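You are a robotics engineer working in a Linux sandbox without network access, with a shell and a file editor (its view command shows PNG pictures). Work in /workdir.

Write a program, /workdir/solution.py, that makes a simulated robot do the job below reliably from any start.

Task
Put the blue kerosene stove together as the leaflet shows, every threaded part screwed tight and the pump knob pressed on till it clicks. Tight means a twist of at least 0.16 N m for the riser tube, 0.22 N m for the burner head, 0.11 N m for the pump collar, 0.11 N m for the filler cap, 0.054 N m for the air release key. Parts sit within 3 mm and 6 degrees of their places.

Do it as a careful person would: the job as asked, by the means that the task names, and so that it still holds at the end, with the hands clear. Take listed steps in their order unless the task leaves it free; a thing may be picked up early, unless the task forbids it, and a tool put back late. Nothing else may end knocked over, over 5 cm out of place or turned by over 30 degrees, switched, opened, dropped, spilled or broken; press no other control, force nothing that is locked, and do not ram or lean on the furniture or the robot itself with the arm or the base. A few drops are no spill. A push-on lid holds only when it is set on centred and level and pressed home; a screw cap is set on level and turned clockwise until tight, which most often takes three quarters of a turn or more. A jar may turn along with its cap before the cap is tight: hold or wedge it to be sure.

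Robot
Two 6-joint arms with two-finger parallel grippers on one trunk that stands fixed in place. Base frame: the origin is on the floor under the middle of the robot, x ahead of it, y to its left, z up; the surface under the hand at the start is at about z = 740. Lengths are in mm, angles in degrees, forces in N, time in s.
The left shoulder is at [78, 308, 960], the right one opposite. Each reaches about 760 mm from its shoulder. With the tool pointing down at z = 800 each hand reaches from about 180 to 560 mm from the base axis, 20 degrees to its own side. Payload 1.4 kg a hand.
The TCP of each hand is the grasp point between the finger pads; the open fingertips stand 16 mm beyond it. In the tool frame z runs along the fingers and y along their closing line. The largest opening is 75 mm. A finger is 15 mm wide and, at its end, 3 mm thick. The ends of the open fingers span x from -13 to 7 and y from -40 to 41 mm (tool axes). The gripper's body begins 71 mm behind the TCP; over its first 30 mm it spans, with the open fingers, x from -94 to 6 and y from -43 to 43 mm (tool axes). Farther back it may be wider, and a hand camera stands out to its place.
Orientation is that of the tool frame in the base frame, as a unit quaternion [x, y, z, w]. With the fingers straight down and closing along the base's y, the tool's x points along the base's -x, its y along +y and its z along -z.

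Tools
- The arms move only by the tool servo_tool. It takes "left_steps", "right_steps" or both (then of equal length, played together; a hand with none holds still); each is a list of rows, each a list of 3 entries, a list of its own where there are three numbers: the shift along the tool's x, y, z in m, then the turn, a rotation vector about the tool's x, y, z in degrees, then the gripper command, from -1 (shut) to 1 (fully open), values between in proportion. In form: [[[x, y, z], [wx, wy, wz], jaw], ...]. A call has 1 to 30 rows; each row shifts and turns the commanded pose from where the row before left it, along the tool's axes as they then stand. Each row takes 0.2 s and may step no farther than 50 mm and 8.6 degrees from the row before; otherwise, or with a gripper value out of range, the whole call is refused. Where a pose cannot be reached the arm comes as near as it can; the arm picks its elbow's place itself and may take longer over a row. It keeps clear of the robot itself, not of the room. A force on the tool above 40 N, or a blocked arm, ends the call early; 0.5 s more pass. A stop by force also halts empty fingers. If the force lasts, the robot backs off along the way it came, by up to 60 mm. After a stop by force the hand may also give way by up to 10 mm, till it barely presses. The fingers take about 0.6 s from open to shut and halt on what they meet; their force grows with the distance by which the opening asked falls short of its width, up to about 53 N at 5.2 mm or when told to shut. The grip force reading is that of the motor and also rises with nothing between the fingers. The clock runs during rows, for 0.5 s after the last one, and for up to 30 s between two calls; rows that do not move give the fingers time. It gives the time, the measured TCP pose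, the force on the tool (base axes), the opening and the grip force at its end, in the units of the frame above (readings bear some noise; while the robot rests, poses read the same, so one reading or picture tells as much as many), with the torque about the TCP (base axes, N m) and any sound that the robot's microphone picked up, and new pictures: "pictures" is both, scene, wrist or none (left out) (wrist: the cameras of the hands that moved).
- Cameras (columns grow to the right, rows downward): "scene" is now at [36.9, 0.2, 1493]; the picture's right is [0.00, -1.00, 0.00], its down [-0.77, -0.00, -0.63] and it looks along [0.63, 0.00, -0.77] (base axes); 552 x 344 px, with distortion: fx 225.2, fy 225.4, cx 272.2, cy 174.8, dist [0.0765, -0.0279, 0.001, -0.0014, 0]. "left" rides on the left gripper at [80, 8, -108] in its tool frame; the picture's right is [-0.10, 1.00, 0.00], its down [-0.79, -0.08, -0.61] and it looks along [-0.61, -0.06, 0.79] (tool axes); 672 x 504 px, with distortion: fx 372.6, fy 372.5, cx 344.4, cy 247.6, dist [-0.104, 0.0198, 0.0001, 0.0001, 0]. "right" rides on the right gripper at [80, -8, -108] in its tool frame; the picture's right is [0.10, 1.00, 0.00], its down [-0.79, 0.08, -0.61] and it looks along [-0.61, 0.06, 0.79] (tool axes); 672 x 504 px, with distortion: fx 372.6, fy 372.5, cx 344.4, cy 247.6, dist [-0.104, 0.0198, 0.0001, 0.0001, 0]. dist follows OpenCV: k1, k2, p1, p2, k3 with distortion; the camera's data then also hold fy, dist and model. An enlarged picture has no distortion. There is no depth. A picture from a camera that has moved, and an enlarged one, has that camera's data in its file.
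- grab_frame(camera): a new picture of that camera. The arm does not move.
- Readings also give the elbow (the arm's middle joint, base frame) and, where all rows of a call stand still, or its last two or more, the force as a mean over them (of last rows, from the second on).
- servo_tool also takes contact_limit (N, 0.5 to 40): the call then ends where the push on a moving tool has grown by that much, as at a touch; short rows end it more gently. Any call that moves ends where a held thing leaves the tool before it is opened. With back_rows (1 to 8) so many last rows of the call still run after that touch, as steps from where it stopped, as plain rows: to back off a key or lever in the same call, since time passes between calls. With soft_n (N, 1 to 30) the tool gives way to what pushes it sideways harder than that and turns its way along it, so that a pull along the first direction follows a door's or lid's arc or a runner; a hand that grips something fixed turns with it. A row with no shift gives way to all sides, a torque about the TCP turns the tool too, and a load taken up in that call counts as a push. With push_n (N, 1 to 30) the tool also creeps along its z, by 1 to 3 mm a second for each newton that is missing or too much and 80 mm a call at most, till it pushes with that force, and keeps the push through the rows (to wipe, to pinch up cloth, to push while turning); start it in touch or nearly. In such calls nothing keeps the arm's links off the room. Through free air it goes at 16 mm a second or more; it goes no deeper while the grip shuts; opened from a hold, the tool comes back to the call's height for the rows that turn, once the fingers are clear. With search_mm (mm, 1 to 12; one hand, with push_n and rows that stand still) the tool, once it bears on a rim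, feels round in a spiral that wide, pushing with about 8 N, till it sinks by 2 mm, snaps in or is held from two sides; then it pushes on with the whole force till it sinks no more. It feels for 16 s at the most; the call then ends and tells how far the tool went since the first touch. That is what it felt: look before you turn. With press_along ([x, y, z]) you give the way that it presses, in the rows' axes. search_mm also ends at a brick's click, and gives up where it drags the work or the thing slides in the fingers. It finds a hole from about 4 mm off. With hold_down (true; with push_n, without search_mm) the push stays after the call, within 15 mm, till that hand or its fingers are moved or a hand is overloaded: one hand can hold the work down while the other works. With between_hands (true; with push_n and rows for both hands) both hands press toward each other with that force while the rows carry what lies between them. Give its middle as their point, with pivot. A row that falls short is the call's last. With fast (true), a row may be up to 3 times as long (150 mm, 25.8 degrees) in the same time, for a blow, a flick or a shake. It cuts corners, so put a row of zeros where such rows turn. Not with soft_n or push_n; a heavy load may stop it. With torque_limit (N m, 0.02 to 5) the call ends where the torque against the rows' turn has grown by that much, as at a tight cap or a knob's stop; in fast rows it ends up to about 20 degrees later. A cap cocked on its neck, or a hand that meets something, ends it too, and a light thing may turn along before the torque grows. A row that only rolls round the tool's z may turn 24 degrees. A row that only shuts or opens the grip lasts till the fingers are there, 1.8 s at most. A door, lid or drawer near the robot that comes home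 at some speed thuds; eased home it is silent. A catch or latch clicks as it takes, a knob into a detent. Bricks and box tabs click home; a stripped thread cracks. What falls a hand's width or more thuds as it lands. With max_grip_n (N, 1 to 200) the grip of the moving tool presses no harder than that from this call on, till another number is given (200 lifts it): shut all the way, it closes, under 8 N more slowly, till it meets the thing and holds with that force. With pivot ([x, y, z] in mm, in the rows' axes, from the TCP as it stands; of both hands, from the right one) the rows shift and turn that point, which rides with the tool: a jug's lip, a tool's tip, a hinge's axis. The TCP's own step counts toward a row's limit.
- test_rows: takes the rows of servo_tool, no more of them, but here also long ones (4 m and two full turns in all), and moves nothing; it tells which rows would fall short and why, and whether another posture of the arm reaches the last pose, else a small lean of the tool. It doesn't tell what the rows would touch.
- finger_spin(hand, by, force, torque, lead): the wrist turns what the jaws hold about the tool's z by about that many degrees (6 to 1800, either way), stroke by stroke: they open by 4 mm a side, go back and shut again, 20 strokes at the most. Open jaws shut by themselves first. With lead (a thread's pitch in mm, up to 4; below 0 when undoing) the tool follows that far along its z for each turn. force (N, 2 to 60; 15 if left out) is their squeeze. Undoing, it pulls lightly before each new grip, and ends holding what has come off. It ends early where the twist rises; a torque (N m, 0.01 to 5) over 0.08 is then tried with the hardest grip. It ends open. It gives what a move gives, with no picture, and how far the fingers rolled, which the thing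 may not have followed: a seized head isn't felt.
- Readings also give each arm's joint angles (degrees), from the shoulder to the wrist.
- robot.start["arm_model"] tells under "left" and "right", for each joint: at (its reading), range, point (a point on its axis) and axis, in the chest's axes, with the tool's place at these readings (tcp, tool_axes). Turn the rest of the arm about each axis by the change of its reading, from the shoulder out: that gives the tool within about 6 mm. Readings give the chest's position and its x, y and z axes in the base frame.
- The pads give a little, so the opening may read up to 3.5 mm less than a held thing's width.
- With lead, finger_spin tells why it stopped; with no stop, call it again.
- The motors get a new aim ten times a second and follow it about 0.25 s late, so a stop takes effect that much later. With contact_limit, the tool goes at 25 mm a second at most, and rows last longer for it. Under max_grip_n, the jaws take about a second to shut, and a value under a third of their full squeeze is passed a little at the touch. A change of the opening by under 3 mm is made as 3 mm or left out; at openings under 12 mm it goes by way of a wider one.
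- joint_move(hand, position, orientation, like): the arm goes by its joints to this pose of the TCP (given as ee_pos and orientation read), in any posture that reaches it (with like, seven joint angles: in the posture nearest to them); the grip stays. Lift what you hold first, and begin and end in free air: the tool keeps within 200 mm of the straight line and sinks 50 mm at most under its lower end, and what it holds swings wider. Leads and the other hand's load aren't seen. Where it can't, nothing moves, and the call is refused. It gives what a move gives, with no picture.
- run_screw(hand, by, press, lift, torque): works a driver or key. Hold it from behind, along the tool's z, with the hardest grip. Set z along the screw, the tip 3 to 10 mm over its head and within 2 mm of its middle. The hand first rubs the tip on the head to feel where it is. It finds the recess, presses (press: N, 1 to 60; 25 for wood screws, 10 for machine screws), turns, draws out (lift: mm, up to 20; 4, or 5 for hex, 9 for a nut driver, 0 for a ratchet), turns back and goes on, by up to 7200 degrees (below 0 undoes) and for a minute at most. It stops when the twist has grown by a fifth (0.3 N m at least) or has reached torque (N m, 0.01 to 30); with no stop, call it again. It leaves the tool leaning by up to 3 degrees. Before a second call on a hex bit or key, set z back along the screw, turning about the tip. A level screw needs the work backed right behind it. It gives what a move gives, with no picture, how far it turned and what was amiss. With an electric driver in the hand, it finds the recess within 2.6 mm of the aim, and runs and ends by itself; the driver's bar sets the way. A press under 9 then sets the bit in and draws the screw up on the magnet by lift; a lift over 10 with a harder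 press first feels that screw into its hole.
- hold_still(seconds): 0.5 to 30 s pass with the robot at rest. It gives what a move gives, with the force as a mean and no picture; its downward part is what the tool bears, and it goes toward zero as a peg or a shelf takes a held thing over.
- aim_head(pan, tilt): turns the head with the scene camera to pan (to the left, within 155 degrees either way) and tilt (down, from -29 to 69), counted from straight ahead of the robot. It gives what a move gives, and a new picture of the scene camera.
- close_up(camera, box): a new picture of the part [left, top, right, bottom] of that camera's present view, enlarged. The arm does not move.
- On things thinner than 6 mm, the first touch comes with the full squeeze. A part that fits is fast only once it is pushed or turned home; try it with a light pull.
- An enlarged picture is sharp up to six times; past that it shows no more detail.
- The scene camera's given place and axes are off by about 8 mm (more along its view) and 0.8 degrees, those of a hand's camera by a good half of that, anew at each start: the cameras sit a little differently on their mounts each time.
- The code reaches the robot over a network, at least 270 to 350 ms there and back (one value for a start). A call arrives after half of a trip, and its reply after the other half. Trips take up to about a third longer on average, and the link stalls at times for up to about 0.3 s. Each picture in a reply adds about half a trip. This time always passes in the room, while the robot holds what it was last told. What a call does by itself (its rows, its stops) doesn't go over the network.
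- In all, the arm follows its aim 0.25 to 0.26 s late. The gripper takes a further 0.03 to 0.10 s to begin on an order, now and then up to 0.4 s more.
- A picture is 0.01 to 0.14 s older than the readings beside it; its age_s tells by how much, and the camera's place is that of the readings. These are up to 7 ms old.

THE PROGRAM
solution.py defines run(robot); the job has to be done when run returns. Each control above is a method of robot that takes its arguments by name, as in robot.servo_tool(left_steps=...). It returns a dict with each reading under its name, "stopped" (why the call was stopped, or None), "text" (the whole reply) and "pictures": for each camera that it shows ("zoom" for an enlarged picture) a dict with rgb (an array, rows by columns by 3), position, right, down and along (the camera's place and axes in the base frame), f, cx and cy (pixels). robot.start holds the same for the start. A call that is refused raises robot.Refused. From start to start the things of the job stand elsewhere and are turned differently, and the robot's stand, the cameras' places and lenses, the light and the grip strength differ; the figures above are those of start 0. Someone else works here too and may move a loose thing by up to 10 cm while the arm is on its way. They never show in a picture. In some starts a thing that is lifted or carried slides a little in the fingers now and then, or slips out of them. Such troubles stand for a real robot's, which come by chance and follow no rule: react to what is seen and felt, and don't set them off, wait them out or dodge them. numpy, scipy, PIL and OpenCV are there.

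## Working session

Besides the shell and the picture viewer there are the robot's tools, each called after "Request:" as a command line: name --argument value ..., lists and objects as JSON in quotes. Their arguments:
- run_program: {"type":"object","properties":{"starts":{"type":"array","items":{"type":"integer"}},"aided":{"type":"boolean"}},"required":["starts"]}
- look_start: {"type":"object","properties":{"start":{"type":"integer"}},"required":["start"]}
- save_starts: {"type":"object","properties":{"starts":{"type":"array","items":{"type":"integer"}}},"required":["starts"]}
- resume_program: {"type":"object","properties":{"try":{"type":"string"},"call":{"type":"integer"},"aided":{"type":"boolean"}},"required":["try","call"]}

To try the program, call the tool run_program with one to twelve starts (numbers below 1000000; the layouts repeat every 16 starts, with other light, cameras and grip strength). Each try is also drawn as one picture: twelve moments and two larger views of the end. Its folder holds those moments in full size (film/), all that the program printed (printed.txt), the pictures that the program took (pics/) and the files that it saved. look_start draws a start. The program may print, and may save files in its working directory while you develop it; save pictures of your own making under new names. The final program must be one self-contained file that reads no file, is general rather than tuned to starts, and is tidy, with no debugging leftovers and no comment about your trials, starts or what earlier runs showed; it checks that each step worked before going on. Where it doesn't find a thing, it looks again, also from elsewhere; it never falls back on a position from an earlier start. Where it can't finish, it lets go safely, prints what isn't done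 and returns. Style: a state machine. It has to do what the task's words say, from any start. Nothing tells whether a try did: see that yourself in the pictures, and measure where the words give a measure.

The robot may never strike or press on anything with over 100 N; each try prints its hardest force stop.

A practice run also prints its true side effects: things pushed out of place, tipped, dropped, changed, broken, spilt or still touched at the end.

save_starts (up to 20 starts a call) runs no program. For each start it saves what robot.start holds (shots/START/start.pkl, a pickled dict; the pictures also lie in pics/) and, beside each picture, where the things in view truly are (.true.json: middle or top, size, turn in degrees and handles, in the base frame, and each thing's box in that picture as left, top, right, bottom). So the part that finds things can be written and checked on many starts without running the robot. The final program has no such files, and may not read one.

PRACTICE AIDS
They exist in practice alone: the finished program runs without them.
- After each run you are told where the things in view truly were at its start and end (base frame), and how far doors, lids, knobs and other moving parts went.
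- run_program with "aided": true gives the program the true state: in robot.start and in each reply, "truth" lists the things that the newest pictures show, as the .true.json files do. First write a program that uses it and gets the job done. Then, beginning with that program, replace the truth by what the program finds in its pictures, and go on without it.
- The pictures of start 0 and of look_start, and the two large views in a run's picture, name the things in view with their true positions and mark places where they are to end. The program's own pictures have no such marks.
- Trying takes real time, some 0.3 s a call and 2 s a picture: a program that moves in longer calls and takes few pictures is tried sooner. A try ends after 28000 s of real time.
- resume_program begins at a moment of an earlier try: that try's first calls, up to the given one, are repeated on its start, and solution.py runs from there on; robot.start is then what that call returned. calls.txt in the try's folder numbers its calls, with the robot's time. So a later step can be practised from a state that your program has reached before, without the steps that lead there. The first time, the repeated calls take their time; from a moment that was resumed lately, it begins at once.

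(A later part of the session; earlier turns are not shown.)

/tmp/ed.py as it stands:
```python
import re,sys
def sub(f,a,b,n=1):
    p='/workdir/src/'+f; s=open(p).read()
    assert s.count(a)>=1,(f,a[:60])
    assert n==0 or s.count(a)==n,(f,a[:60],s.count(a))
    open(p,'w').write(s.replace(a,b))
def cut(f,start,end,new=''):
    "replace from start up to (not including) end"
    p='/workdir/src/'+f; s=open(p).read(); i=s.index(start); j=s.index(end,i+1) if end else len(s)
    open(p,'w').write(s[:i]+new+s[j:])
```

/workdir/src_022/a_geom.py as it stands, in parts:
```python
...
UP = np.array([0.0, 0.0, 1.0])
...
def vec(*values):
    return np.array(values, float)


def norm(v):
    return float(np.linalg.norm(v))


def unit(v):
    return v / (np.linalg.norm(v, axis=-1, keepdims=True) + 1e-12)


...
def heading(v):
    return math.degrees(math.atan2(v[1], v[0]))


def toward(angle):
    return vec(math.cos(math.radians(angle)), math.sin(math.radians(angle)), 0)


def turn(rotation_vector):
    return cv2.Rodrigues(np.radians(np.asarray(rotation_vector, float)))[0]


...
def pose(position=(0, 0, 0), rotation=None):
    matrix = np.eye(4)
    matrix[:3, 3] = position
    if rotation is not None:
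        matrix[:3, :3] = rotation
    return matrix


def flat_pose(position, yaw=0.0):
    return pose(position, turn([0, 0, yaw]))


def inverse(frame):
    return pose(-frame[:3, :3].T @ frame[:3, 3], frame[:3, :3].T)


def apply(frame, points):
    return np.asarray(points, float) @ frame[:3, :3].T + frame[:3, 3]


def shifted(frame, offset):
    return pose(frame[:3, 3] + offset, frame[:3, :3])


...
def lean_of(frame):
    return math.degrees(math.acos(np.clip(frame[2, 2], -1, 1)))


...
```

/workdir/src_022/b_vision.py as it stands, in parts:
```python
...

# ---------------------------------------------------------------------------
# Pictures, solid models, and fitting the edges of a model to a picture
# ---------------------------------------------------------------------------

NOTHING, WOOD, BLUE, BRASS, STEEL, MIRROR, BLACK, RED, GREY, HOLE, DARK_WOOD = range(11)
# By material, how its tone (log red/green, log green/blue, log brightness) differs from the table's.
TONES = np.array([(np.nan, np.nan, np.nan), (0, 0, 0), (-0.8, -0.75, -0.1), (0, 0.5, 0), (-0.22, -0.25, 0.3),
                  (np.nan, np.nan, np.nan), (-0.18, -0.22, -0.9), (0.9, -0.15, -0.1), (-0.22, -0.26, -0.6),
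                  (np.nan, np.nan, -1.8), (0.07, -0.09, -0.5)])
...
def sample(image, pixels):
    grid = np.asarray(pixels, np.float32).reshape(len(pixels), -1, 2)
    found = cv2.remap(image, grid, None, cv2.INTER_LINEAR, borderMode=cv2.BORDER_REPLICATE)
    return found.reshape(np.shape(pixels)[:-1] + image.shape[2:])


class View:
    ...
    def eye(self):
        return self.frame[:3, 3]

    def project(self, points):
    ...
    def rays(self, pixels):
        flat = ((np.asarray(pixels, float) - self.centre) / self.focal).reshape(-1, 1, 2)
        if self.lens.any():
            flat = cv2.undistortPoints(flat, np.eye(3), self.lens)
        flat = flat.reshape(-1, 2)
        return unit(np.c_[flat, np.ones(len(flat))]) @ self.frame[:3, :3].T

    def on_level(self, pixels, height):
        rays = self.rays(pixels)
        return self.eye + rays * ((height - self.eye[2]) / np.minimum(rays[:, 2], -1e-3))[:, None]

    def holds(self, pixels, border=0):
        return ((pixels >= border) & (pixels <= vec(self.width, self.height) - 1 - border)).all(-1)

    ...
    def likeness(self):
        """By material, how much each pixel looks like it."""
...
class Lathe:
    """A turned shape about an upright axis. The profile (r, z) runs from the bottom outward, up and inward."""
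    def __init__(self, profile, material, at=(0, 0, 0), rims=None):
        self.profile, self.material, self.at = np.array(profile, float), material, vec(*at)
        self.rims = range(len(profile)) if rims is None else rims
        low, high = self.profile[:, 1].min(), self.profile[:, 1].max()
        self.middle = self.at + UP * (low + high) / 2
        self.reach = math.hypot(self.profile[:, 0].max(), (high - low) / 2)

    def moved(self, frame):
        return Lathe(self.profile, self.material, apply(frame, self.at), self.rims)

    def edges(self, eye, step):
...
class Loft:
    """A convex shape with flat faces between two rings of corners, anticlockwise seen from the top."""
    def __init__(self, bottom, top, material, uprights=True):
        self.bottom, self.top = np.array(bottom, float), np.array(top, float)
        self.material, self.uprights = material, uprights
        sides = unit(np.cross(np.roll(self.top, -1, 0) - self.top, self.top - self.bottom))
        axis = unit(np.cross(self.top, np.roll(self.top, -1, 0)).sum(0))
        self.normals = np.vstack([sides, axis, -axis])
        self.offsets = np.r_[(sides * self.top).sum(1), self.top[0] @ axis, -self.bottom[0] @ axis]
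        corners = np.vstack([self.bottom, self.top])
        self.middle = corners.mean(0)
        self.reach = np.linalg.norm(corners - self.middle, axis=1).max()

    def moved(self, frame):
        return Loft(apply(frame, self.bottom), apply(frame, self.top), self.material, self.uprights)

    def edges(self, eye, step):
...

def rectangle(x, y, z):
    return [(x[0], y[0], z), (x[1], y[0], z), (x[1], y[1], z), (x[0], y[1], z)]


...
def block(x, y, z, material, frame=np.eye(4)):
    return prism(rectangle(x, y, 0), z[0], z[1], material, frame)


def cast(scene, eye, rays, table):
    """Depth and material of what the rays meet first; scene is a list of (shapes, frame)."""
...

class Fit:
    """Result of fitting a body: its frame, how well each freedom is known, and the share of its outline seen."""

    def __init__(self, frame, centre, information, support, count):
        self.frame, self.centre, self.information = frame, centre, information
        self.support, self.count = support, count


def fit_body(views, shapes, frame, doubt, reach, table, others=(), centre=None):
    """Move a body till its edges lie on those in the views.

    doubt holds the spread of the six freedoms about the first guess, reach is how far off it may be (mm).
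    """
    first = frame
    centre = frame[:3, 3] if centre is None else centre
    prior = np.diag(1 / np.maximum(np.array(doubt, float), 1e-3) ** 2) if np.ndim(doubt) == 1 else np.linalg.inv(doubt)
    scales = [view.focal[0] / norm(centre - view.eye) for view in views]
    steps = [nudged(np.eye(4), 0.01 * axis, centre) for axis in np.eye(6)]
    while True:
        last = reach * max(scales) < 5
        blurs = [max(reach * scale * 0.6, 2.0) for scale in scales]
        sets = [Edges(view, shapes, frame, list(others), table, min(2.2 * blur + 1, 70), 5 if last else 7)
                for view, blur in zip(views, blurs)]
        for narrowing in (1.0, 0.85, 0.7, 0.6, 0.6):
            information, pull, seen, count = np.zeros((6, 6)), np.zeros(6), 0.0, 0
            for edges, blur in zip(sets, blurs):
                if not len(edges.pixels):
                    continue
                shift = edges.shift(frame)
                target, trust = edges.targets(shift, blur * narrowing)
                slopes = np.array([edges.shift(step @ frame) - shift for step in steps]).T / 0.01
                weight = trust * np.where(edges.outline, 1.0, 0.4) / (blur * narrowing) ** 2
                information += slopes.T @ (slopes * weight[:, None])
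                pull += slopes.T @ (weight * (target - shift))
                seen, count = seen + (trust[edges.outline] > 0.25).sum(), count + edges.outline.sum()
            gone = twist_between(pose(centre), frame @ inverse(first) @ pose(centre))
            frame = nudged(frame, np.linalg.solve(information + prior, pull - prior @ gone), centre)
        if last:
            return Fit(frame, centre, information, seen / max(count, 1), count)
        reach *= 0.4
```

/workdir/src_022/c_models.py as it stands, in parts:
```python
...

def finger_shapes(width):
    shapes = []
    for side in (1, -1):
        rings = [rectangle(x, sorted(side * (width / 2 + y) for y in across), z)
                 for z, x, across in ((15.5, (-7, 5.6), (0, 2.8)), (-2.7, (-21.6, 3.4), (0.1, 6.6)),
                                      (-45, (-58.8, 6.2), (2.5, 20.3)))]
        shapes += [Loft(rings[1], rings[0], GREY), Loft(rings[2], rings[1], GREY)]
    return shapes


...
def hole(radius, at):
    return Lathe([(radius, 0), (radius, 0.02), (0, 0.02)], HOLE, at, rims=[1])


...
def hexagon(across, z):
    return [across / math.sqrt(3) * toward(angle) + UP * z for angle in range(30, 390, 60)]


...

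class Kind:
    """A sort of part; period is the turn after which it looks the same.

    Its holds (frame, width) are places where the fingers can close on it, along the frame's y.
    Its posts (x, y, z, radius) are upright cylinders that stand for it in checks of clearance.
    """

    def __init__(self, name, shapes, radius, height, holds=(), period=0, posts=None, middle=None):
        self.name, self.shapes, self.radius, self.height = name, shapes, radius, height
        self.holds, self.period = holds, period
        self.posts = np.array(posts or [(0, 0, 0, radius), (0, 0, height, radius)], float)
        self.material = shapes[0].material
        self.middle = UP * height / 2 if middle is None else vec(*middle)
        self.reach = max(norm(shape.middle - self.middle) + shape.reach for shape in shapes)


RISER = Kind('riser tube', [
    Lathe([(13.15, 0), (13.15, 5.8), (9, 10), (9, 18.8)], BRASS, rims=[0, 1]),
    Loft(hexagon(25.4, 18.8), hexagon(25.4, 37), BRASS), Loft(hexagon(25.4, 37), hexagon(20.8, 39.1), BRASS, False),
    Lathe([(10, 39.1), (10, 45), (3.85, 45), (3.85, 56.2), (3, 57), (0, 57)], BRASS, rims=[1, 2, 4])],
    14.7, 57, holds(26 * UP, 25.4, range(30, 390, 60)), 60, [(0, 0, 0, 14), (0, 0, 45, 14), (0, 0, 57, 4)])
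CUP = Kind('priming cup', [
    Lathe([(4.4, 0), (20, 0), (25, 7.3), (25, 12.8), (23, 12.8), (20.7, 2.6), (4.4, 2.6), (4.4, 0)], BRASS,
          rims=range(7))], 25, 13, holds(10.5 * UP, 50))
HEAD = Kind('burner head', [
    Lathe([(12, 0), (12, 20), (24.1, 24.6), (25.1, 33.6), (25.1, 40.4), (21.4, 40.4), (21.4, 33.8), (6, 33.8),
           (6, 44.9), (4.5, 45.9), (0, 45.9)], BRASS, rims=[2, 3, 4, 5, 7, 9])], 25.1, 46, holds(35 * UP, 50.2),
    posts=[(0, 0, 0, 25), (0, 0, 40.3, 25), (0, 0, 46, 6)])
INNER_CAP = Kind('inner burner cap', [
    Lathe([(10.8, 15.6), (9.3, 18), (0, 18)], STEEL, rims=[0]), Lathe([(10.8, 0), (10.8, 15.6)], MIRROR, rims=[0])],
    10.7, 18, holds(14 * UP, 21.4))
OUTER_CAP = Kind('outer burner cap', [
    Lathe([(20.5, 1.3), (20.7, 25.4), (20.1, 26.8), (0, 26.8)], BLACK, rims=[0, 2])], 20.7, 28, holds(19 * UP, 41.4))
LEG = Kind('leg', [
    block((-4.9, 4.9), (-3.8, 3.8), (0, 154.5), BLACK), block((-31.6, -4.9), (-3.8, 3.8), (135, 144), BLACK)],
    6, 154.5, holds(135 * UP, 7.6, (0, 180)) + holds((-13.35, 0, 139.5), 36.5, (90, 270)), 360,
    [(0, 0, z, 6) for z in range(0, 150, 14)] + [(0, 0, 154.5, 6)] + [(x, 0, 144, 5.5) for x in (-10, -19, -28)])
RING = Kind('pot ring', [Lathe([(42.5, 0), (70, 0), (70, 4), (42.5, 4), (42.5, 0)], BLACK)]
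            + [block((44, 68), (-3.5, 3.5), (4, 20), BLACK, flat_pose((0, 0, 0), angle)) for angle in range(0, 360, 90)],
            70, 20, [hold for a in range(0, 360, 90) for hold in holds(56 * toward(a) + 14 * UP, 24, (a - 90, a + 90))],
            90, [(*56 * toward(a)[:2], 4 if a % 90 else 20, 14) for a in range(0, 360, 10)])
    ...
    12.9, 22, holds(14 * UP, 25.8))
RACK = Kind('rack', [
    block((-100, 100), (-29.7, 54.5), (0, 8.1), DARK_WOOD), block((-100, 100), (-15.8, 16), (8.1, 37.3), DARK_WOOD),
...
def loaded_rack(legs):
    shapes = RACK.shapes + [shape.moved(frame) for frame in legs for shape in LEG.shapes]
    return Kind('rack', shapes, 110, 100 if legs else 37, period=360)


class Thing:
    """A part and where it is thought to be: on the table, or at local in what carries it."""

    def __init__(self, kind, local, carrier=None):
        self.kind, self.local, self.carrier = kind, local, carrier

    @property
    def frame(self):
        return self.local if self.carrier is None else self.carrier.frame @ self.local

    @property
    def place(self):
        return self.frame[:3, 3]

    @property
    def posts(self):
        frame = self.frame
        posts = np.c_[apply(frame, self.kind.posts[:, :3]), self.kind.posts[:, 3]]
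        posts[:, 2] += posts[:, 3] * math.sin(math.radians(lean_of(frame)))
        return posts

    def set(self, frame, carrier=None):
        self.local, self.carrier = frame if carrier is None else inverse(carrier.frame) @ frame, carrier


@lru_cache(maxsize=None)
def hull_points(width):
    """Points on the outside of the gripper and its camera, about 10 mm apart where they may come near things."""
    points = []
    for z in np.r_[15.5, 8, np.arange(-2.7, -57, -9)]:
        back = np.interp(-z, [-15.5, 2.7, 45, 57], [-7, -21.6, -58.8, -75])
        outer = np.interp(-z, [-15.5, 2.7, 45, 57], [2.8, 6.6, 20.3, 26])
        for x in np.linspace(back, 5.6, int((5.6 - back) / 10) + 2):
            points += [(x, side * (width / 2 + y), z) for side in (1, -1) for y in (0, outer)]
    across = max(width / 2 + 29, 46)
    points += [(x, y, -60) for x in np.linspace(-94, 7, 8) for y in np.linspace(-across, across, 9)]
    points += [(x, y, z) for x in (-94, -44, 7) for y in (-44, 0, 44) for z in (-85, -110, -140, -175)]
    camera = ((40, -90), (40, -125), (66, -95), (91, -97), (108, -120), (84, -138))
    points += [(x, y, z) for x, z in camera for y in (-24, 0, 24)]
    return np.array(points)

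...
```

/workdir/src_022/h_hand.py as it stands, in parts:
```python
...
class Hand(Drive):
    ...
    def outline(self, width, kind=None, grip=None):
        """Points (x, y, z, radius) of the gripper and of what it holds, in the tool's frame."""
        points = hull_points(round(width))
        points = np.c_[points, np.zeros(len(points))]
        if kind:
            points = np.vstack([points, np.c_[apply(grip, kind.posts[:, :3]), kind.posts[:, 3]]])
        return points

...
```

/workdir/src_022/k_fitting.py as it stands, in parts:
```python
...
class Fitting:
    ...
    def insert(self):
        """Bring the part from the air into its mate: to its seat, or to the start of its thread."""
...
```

```bash
cd /workdir; cat > /tmp/e1.py <<'E'
import sys; sys.path.insert(0,'/workdir')
from ed import *
# ---- vision
sub('b_vision.py','''        self.reach = math.hypot(self.profile[:, 0].max(), (high - low) / 2)

    def moved(self, frame):
        return Lathe(self.profile, self.material, apply(frame, self.at), self.rims)
''','''        self.reach = math.hypot(self.profile[:, 0].max(), (high - low) / 2)
        self.corners = self.at + [r * toward(angle) + z * UP for r, z in profile for angle in range(0, 360, 30)]
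''')
sub('b_vision.py','''        corners = np.vstack([self.bottom, self.top])
        self.middle = corners.mean(0)
        self.reach = np.linalg.norm(corners - self.middle, axis=1).max()

    def moved(self, frame):
        return Loft(apply(frame, self.bottom), apply(frame, self.top), self.material, self.uprights)
''','''        self.corners = np.vstack([self.bottom, self.top])
        self.middle = self.corners.mean(0)
        self.reach = np.linalg.norm(self.corners - self.middle, axis=1).max()
''')
sub('b_vision.py','''def rectangle(x, y, z):''','''class Moved:
    """A shape in another pose."""

    def __init__(self, shape, frame):
        self.shape, self.frame, self.back = shape, frame, inverse(frame)
        self.material, self.middle, self.reach = shape.material, apply(frame, shape.middle), shape.reach
        self.corners = apply(frame, shape.corners)

    def edges(self, eye, step):
        points, tangents = self.shape.edges(apply(self.back, eye), step)
        return apply(self.frame, points), tangents @ self.back[:3, :3]

    def depth(self, eye, rays):
        return self.shape.depth(apply(self.back, eye), rays @ self.frame[:3, :3])


def rectangle(x, y, z):''')
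cut('b_vision.py','class Fit:','def fit_body','''class Fit:
    """Result of fitting a body: its frame, and how well each freedom is known.

    Support is the share of its outline that the pictures show, clarity the mean trust in all its edges.
    """

    def __init__(self, frame, information, trust, outline):
        self.frame, self.information = frame, information
        self.support = (trust[outline] > 0.25).sum() / max(outline.sum(), 1)
        self.clarity = trust.sum() / max(len(trust), 1)
        self.count, self.trust, self.outline = outline.sum(), trust, outline  # dev


''')
sub('b_vision.py','''            information, pull, seen, count = np.zeros((6, 6)), np.zeros(6), 0.0, 0
''','''            information, pull, trusts = np.zeros((6, 6)), np.zeros(6), [np.zeros(0)]
''')
sub('b_vision.py','''                seen, count = seen + (trust[edges.outline] > 0.25).sum(), count + edges.outline.sum()
''','''                trusts.append(trust)
''')
sub('b_vision.py','''            return Fit(frame, centre, information, seen / max(count, 1), count)''',
'''            return Fit(frame, information, np.concatenate(trusts), np.concatenate([edges.outline for edges in sets]))''')

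# ---- models
cut('c_models.py','class Kind:','RACK = Kind(','''class Kind:
    """A sort of part; period is the turn after which it looks the same, falls are the angles at which it can lie.

    Its holds (frame, width) are places where the fingers can close on it, along the frame's y.
    Its posts (x, y, z, radius) are upright cylinders that stand for it in checks of clearance.
    """

    def __init__(self, name, shapes, radius, height, holds=(), period=0, posts=None, middle=None, falls=()):
        self.name, self.shapes, self.radius, self.height = name, shapes, radius, height
        self.holds, self.period = holds, period
        self.posts = np.array([(0, 0, 0, radius), (0, 0, height, radius)] if posts is None else posts, float)
        self.material = shapes[0].material
        self.middle = UP * height / 2 if middle is None else vec(*middle)
        self.reach = max(norm(shape.middle - self.middle) + shape.reach for shape in shapes)
        self.corners = np.vstack([shape.corners for shape in shapes])
        self.upright, self.rest, self.angle = self, np.eye(4), 0
        self.ways = [self] + [Toppled(self, angle) for angle in falls]

    def grounded(self, rotation):
        """The pose in which the part, turned so, touches the ground, with its middle over the origin."""
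        frame = pose(rotation=rotation) @ pose(-self.middle)
        return shifted(frame, -apply(frame, self.corners)[:, 2].min() * UP)


class Toppled(Kind):
    """A sort of part as it lies when it has fallen over toward x; rest is the upright sort's pose in it."""

    def __init__(self, upright, angle):
        hold, width = upright.holds[-1]
        rest = upright.grounded(turn([0, angle, 0]) @ hold[:3, :3].T)
        waist = np.maximum(apply(rest, hold[:3, 3]), (-np.inf, -np.inf, 10.5))
        ways = holds(waist, width) if angle == 180 else holds(waist, width, (0, 180))
        super().__init__(upright.name, [Moved(shape, rest) for shape in upright.shapes], upright.radius,
                         apply(rest, upright.corners)[:, 2].max(), ways, 360 * (angle != 180), posts_at(upright, rest))
        self.upright, self.rest, self.angle = upright, rest, abs(angle)


def posts_at(kind, frame):
    posts = np.c_[apply(frame, kind.posts[:, :3]), kind.posts[:, 3]]
    posts[:, 2] += posts[:, 3] * math.sin(math.radians(lean_of(frame)))
    return posts


def bored(radius, depth):
    """The start of a profile with a bore from below."""
    return [(0, depth), (radius, depth), (radius, 0)]


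RISER = Kind('riser tube', [
    Lathe(bored(3, 9) + [(13.15, 0), (13.15, 5.8), (9, 10), (9, 18.8)], BRASS, rims=[2, 3, 4]),
    Loft(hexagon(25.4, 18.8), hexagon(25.4, 37), BRASS), Loft(hexagon(25.4, 37), hexagon(20.8, 39.1), BRASS, False),
    Lathe([(10, 39.1), (10, 45), (3.85, 45), (3.85, 56.2), (3, 57), (0, 57)], BRASS, rims=[1, 2, 4])],
    14.7, 57, holds(26 * UP, 25.4, range(30, 390, 60)), 60,
    [(0, 0, 0, 14), (0, 0, 22, 14), (0, 0, 45, 14), (0, 0, 57, 4)], falls=[90])
CUP = Kind('priming cup', [
    Lathe([(4.4, 0), (20, 0), (25, 7.3), (25, 12.8), (23, 12.8), (20.7, 2.6), (4.4, 2.6), (4.4, 0)], BRASS,
          rims=range(7))], 25, 13, holds(10.5 * UP, 50), falls=[180])
HEAD = Kind('burner head', [
    Lathe(bored(4, 9) + [(12, 0), (12, 20), (24.1, 24.6), (25.1, 33.6), (25.1, 40.4), (21.4, 40.4), (21.4, 33.8),
                         (6, 33.8), (6, 44.9), (4.5, 45.9), (0, 45.9)], BRASS, rims=[2, 3, 5, 6, 7, 8, 10, 12])],
    25.1, 46, holds(35 * UP, 50.2), posts=[(0, 0, 0, 25), (0, 0, 40.3, 25), (0, 0, 46, 6)], falls=[64, 165])
INNER_CAP = Kind('inner burner cap', [
    Lathe([(10.8, 15.6), (9.3, 18), (0, 18)], STEEL, rims=[0]), Lathe([(10.8, 0), (10.8, 15.6)], MIRROR, rims=[0]),
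    Lathe(bored(8, 15) + [(10.8, 0)], STEEL, rims=[2])], 10.7, 18, holds(15 * UP, 21.4), falls=[90, 180])
OUTER_CAP = Kind('outer burner cap', [
    Lathe([(0, 24), (18.5, 24), (18.5, 1.3), (20.5, 1.3), (20.7, 25.4), (20.1, 26.8), (0, 26.8)], BLACK, rims=[1, 2, 3, 5])],
    20.7, 28, holds(19 * UP, 41.4), falls=[90, 180])
LEG = Kind('leg', [
    block((-4.9, 4.9), (-3.8, 3.8), (0, 154.5), BLACK), block((-31.6, -4.9), (-3.8, 3.8), (135, 144), BLACK)],
    6, 154.5, holds(135 * UP, 7.6, (0, 180)) + holds((-13.35, 0, 139.5), 36.5, (90, 270)), 360,
    [(0, 0, z, 6) for z in range(0, 150, 14)] + [(0, 0, 154.5, 6)] + [(x, 0, 144, 5.5) for x in (-10, -19, -28)],
    falls=[90, -90])
RING = Kind('pot ring', [Lathe([(42.5, 0), (70, 0), (70, 4), (42.5, 4), (42.5, 0)], BLACK)]
            + [block((44, 68), (-3.5, 3.5), (4, 20), BLACK, flat_pose((0, 0, 0), angle)) for angle in range(0, 360, 90)],
            70, 20, [hold for a in range(0, 360, 90) for hold in holds(56 * toward(a) + 14 * UP, 24, (a - 90, a + 90))],
            90, [(*56 * toward(a)[:2], 4 if a % 90 else 20, 14) for a in range(0, 360, 10)])
FILLER_CAP = Kind('filler cap', [
    Lathe(bored(10.5, 12) + [(16.5, 0), (16.5, 16.8), (3, 16.8), (3, 23.3), (2, 24), (0, 24)], BRASS, rims=[1, 2, 3, 4, 7])],
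    16.5, 24, holds(11.5 * UP, 33), posts=[(0, 0, 0, 16.5), (0, 0, 17, 16.5), (0, 0, 24, 3)], falls=[90, 154])
KEY = Kind('air release key', [
    Lathe(bored(3.2, 7) + [(7.4, 0), (7.4, 9.5), (0, 9.5)], BRASS, rims=[2, 3, 4]),
    block((-11.6, 11.6), (-2.1, 2.1), (10.3, 22), BRASS)],
    12, 22, holds(23.8 * UP, 4.2, (0, 180)) + holds(16 * UP, 23.2, (90, 270)), 180, falls=[90, 113])
PLUNGER = Kind('pump plunger', [
    Lathe([(0, 0.5), (7.65, 0.5), (7.65, 14.7), (0, 14.7)], DARK_WOOD),
    Lathe([(2.5, 14.7), (2.5, 100), (0, 100)], MIRROR, rims=[1])], 7.65, 100, holds(86 * UP, 5.4),
    posts=[(0, 0, 0, 7.65), (0, 0, 14.7, 7.65)] + [(0, 0, z, 3) for z in range(20, 101, 10)], falls=[93])
COLLAR = Kind('pump collar', [
    Lathe(bored(11.3, 11) + [(16, 0), (16, 14.5), (15.6, 15), (0, 15)], BRASS, rims=[1, 2, 3, 4]),
    hole(3.65, (0, 0, 15)), hole(3.65, (0, 0, 10.9))], 16, 15, holds(11.5 * UP, 32), falls=[90, 180])
KNOB = Kind('pump knob', [
    Lathe([(0, 0), (5.1, 0), (12.9, 7.7), (12.9, 20), (11.3, 22), (0, 22)], RED, rims=[1, 2, 3, 4]),
    hole(2.8, (0, 0, -0.1))], 12.9, 22, holds(14 * UP, 25.8), falls=[45, 90, 180])
''')
sub('c_models.py','[shape.moved(frame) for frame in legs','[Moved(shape, frame) for frame in legs')
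cut('c_models.py','class Thing:','@lru_cache(maxsize=None)\ndef hull','''class Thing:
    """A part and where it is thought to be: on its own, or at local in what carries it."""

    def __init__(self, kind, local, carrier=None, known=True):
        self.kind, self.local, self.carrier = kind, local, carrier
        self.known, self.fallen = known, False

    @property
    def frame(self):
        return self.local if self.carrier is None else self.carrier.frame @ self.local

    @property
    def place(self):
        return self.frame[:3, 3]

    @property
    def middle(self):
        return apply(self.frame, self.kind.middle)

    @property
    def posts(self):
        return posts_at(self.kind, self.frame)

    def set(self, frame, kind=None):
        self.kind, self.local, self.carrier, self.known = kind or self.kind, frame, None, True

    def lay(self, frame):
        """It is let go in this pose on the table, and falls into the nearest way of resting."""
        kind = min(self.kind.ways, key=lambda way: abs(way.angle - lean_of(frame)))
        place = apply(frame, self.kind.middle)
        self.set(standing([*place[:2], heading(frame[:3, 2 if kind.angle else 0])]), kind)

    def lose(self):
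        self.local, self.kind, self.carrier = pose(self.middle), self.kind.upright, None
        self.known, self.fallen = False, True


def standing(place, floor=TABLE):
    return flat_pose((place[0], place[1], floor), place[2])


''')
sub('c_models.py','''def finger_shapes(width):''','''# ---------------------------------------------------------------------------
# Models of the gripper, the stove and its parts
# ---------------------------------------------------------------------------

TABLE = 740.0


def finger_shapes(width):''')
E
python3 /tmp/e1.py
cat > src/c_search.py <<'E'
from c_models import *


# ---------------------------------------------------------------------------
# Searching a picture for loose parts
# ---------------------------------------------------------------------------

FLOORS = TABLE + vec(0, 9.4, 104)
GOOD_MATCH = 0.6


class Match(Thing):
    """A place where a picture may show a kind of part."""

    def __init__(self, kind, frame, quality):
        super().__init__(kind, frame)
        self.quality = quality


def ranked(matches):
    return sorted(matches, key=lambda match: -match.quality)


def pixel_grid(middle, count, step):
    line = np.arange(-count, count + 1) * step
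    return np.stack(np.meshgrid(line + middle[0], line + middle[1]), -1)


class Search:
    """Looks for the shapes of parts among the colours of a view, leaving out what the bodies in hidden cover.

    A part that has fallen may also lie on the tank.
    """

    def __init__(self, view, hidden, on_tank=False):
        self.view, self.hidden, self.grounds = view, hidden, (WOOD, BLUE) if on_tank else (WOOD,)
        pixels = np.stack(np.meshgrid(np.arange(2, view.width, 4), np.arange(2, view.height, 4)), -1)
        material = cast(hidden, view.eye, view.rays(pixels), TABLE)[1].reshape(pixels.shape[:2])
        clear = cv2.erode(np.isin(material, self.grounds).astype(np.float32), np.ones((3, 3)))
        self.clear = cv2.resize(clear, (view.width, view.height))
        self.clear[[0, -1]] = self.clear[:, [0, -1]] = 0

    def spots(self, kind):
        """Places on the ground where a patch of the kind's colour shows, and how wide each patch is."""
        view = self.view
        mask = (view.likeness[kind.material] * self.clear > 0.5).astype(np.uint8)
        _, _, boxes, middles = cv2.connectedComponentsWithStats(cv2.morphologyEx(mask, cv2.MORPH_CLOSE, np.ones((3, 3))))
        for box, pixel in zip(boxes[1:], middles[1:]):
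            floor = TABLE
            if BLUE in self.grounds and box[4] > 20:
                ray = view.rays(pixel)
                behind = view.eye[2] + cast(self.hidden, view.eye, ray, TABLE)[0][0] * ray[0, 2]
                floor = FLOORS[np.argmin(abs(FLOORS - behind))]
            point = view.on_level(pixel, floor + kind.middle[2])[0]
            scale = norm(point - view.eye) / view.focal[0]
            if box[4] * scale ** 2 > 0.3 * kind.radius ** 2 and max(box[2:4]) * scale < 6 * kind.reach + 120:
                yield point - UP * kind.middle[2], max(box[2:4]) * scale

    def shows(self, thing):
        """Whether the thing would be in plain sight where it is thought to be."""
        middle, radius = thing.middle, thing.kind.radius
        points = middle + [0.7 * radius * toward(angle) for angle in range(0, 360, 45)]
        steep = unit(self.view.eye - middle)[2] > 0.55 and (middle - self.view.eye) @ self.view.frame[:3, 2] > 40
        return steep and sample(self.clear, self.view.project(points)).mean() > 0.8

    def match(self, kind, frame, span):
        """The best match of the kind within span of frame."""
        view, middle = self.view, apply(frame, kind.middle)
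        centre, scale = view.project(middle), view.focal[0] / ((middle - view.eye) @ view.frame[:3, 2])
        step = kind.reach * scale / 22
        inner, outer = pixel_grid(centre, 28, step), pixel_grid(centre, 29 + int(span * scale / step), step)
        drawn = cast([(kind.shapes, frame)], view.eye, view.rays(inner), TABLE - 0.5)[1].reshape(inner.shape[:2])
        body = (drawn > WOOD).astype(np.float32)
        margin = 3 if step > 0.8 else 5
        ring = cv2.dilate(body, np.ones((margin + 4,) * 2)) - cv2.dilate(body, np.ones((margin,) * 2))
        clear = sample(self.clear, outer)

        def total(mask, material=None):
            image = clear if material is None else sample(view.likeness[material], outer) * clear
            return cv2.matchTemplate(image, mask.astype(np.float32), cv2.TM_CCORR)
        shown = {material: total(drawn == material) for material in set(np.unique(drawn)) & set(view.likeness) - {WOOD}}
        weights = {material: (np.maximum(area, 0) + 1) ** -0.5 for material, area in shown.items()}
        filled = sum(total(drawn == material, material) * weights[material] for material in shown)
        filled = filled / (sum(shown[material] * weights[material] for material in shown) + 0.1)
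        around, ground = total(ring) + 1, sum(total(ring, material) for material in self.grounds)
        spilt = (0.6 * total(ring, kind.material) + 0.4 * (around - ground)) / around
        share = total(body) / (body.sum() + 1)
        quality = (filled - spilt) * (0.85 + 0.15 * share) * (share > 0.45)
        best = np.array(np.unravel_index(quality.argmax(), quality.shape))
        found = view.on_level(centre + (best[::-1] - (len(quality) - 1) / 2) * step, middle[2])[0]
        return Match(kind, shifted(frame, found - middle), quality.max())

    def closest(self, kind, place, span, yaw=None):
        """The best match about a place, near that yaw or at any."""
        step = 5 if kind.reach > 5 * kind.radius else 15
        yaws = np.arange(0, max(kind.period, 1), step) if yaw is None else [yaw]
        best = ranked(self.match(kind, flat_pose(place, yaw) @ pose(-kind.middle * (1, 1, 0)), span) for yaw in yaws)[0]
        for spread in (0.4 * step, 0.2 * step) if kind.period else (0,):
            trials = [best.frame @ flat_pose((0, 0, 0), yaw) for yaw in {-spread, 0, spread}]
            best = ranked(self.match(kind, trial, 0.2 * kind.reach) for trial in trials)[0]
        return best

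    def candidates(self, kinds, near=None, within=150.0):
        """Matches of these kinds, the best first."""
        return ranked(self.closest(kind, place, max(width / 2 - kind.radius, 0) + 0.5 * kind.reach)
                      for kind in kinds for place, width in self.spots(kind)
                      if (near is None or norm((place - near)[:2]) < within + width / 2) and 150 < place[0] < 950)


def distinct(matches):
    """The best few matches, each at a place of its own."""
    kept = []
    for match in ranked(matches):
        if all(norm(match.middle - other.middle) > 18 for other in kept):
            kept.append(match)
    return kept[:3]


def share_out(offers, eye, taken=()):
    """From offers (part, matches), the best choice of at most one match per part, no two on the same patch."""
    if not offers:
        return 0.0, {}
    (part, matches), rest = offers[0], offers[1:]
    best = share_out(rest, eye, taken)
    for match in matches:
        middle, radius = match.middle, match.kind.radius
        if match.quality > GOOD_MATCH and all(norm(np.cross(middle - other, unit(middle - eye))) > 0.6 * (radius + size)
                                              for other, size in taken):
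            worth, chosen = share_out(rest, eye, (*taken, (middle, radius)))
            if worth + match.quality - 0.3 > best[0]:
                best = worth + match.quality - 0.3, {**chosen, part: match}
    return best
E
cd src; python3 -c "
from c_search import *
for k in (RISER,CUP,HEAD,INNER_CAP,OUTER_CAP,LEG,FILLER_CAP,KEY,PLUNGER,COLLAR,KNOB):
    print(k.name,[(w.angle,round(w.height,1),w.holds[0][0][:3,3].round(1),w.holds[0][1]) for w in k.ways[1:]])"
```

```text
riser tube [(90, np.float64(29.3), array([-2.5,  0. , 14.7]), 25.4)]
priming cup [(180, np.float64(12.8), array([ 0. ,  0. , 10.5]), 50)]
burner head [(64, np.float64(49.9), array([10.8,  0. , 25.8]), 50.2), (165, np.float64(48.5), array([ 3.1,  0. , 11.7]), 50.2)]
inner burner cap [(90, np.float64(20.9), array([ 6. ,  0. , 10.5]), 21.4), (180, np.float64(18.0), array([ 0. ,  0. , 10.5]), 21.4)]
outer burner cap [(90, np.float64(40.0), array([ 5.,  0., 20.]), 41.4), (180, np.float64(25.5), array([ 0. ,  0. , 10.5]), 41.4)]
leg [(90, np.float64(7.6), array([ 62.2, -13.4,  10.5]), 36.5), (90, np.float64(7.6), array([-62.2, -13.4,  10.5]), 36.5)]
filler cap [(90, np.float64(31.9), array([-0.5,  0. , 15.9]), 33), (154, np.float64(29.4), array([-0.2,  0. , 12.1]), 33)]
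air release key [(90, np.float64(14.8), array([ 5. ,  0. , 10.5]), 23.2), (113, np.float64(17.3), array([ 4.6,  0. , 10.5]), 23.2)]
pump plunger [(93, np.float64(15.5), array([36. ,  0. , 10.5]), 5.4)]
pump collar [(90, np.float64(30.9), array([ 4. ,  0. , 15.5]), 32), (180, np.float64(15.0), array([ 0. ,  0. , 10.5]), 32)]
pump knob [(45, np.float64(26.8), array([ 2.1,  0. , 13.4]), 25.8), (90, np.float64(24.9), array([ 3. ,  0. , 12.5]), 25.8), (180, np.float64(22.1), array([ 0. ,  0. , 10.5]), 25.8)]
```

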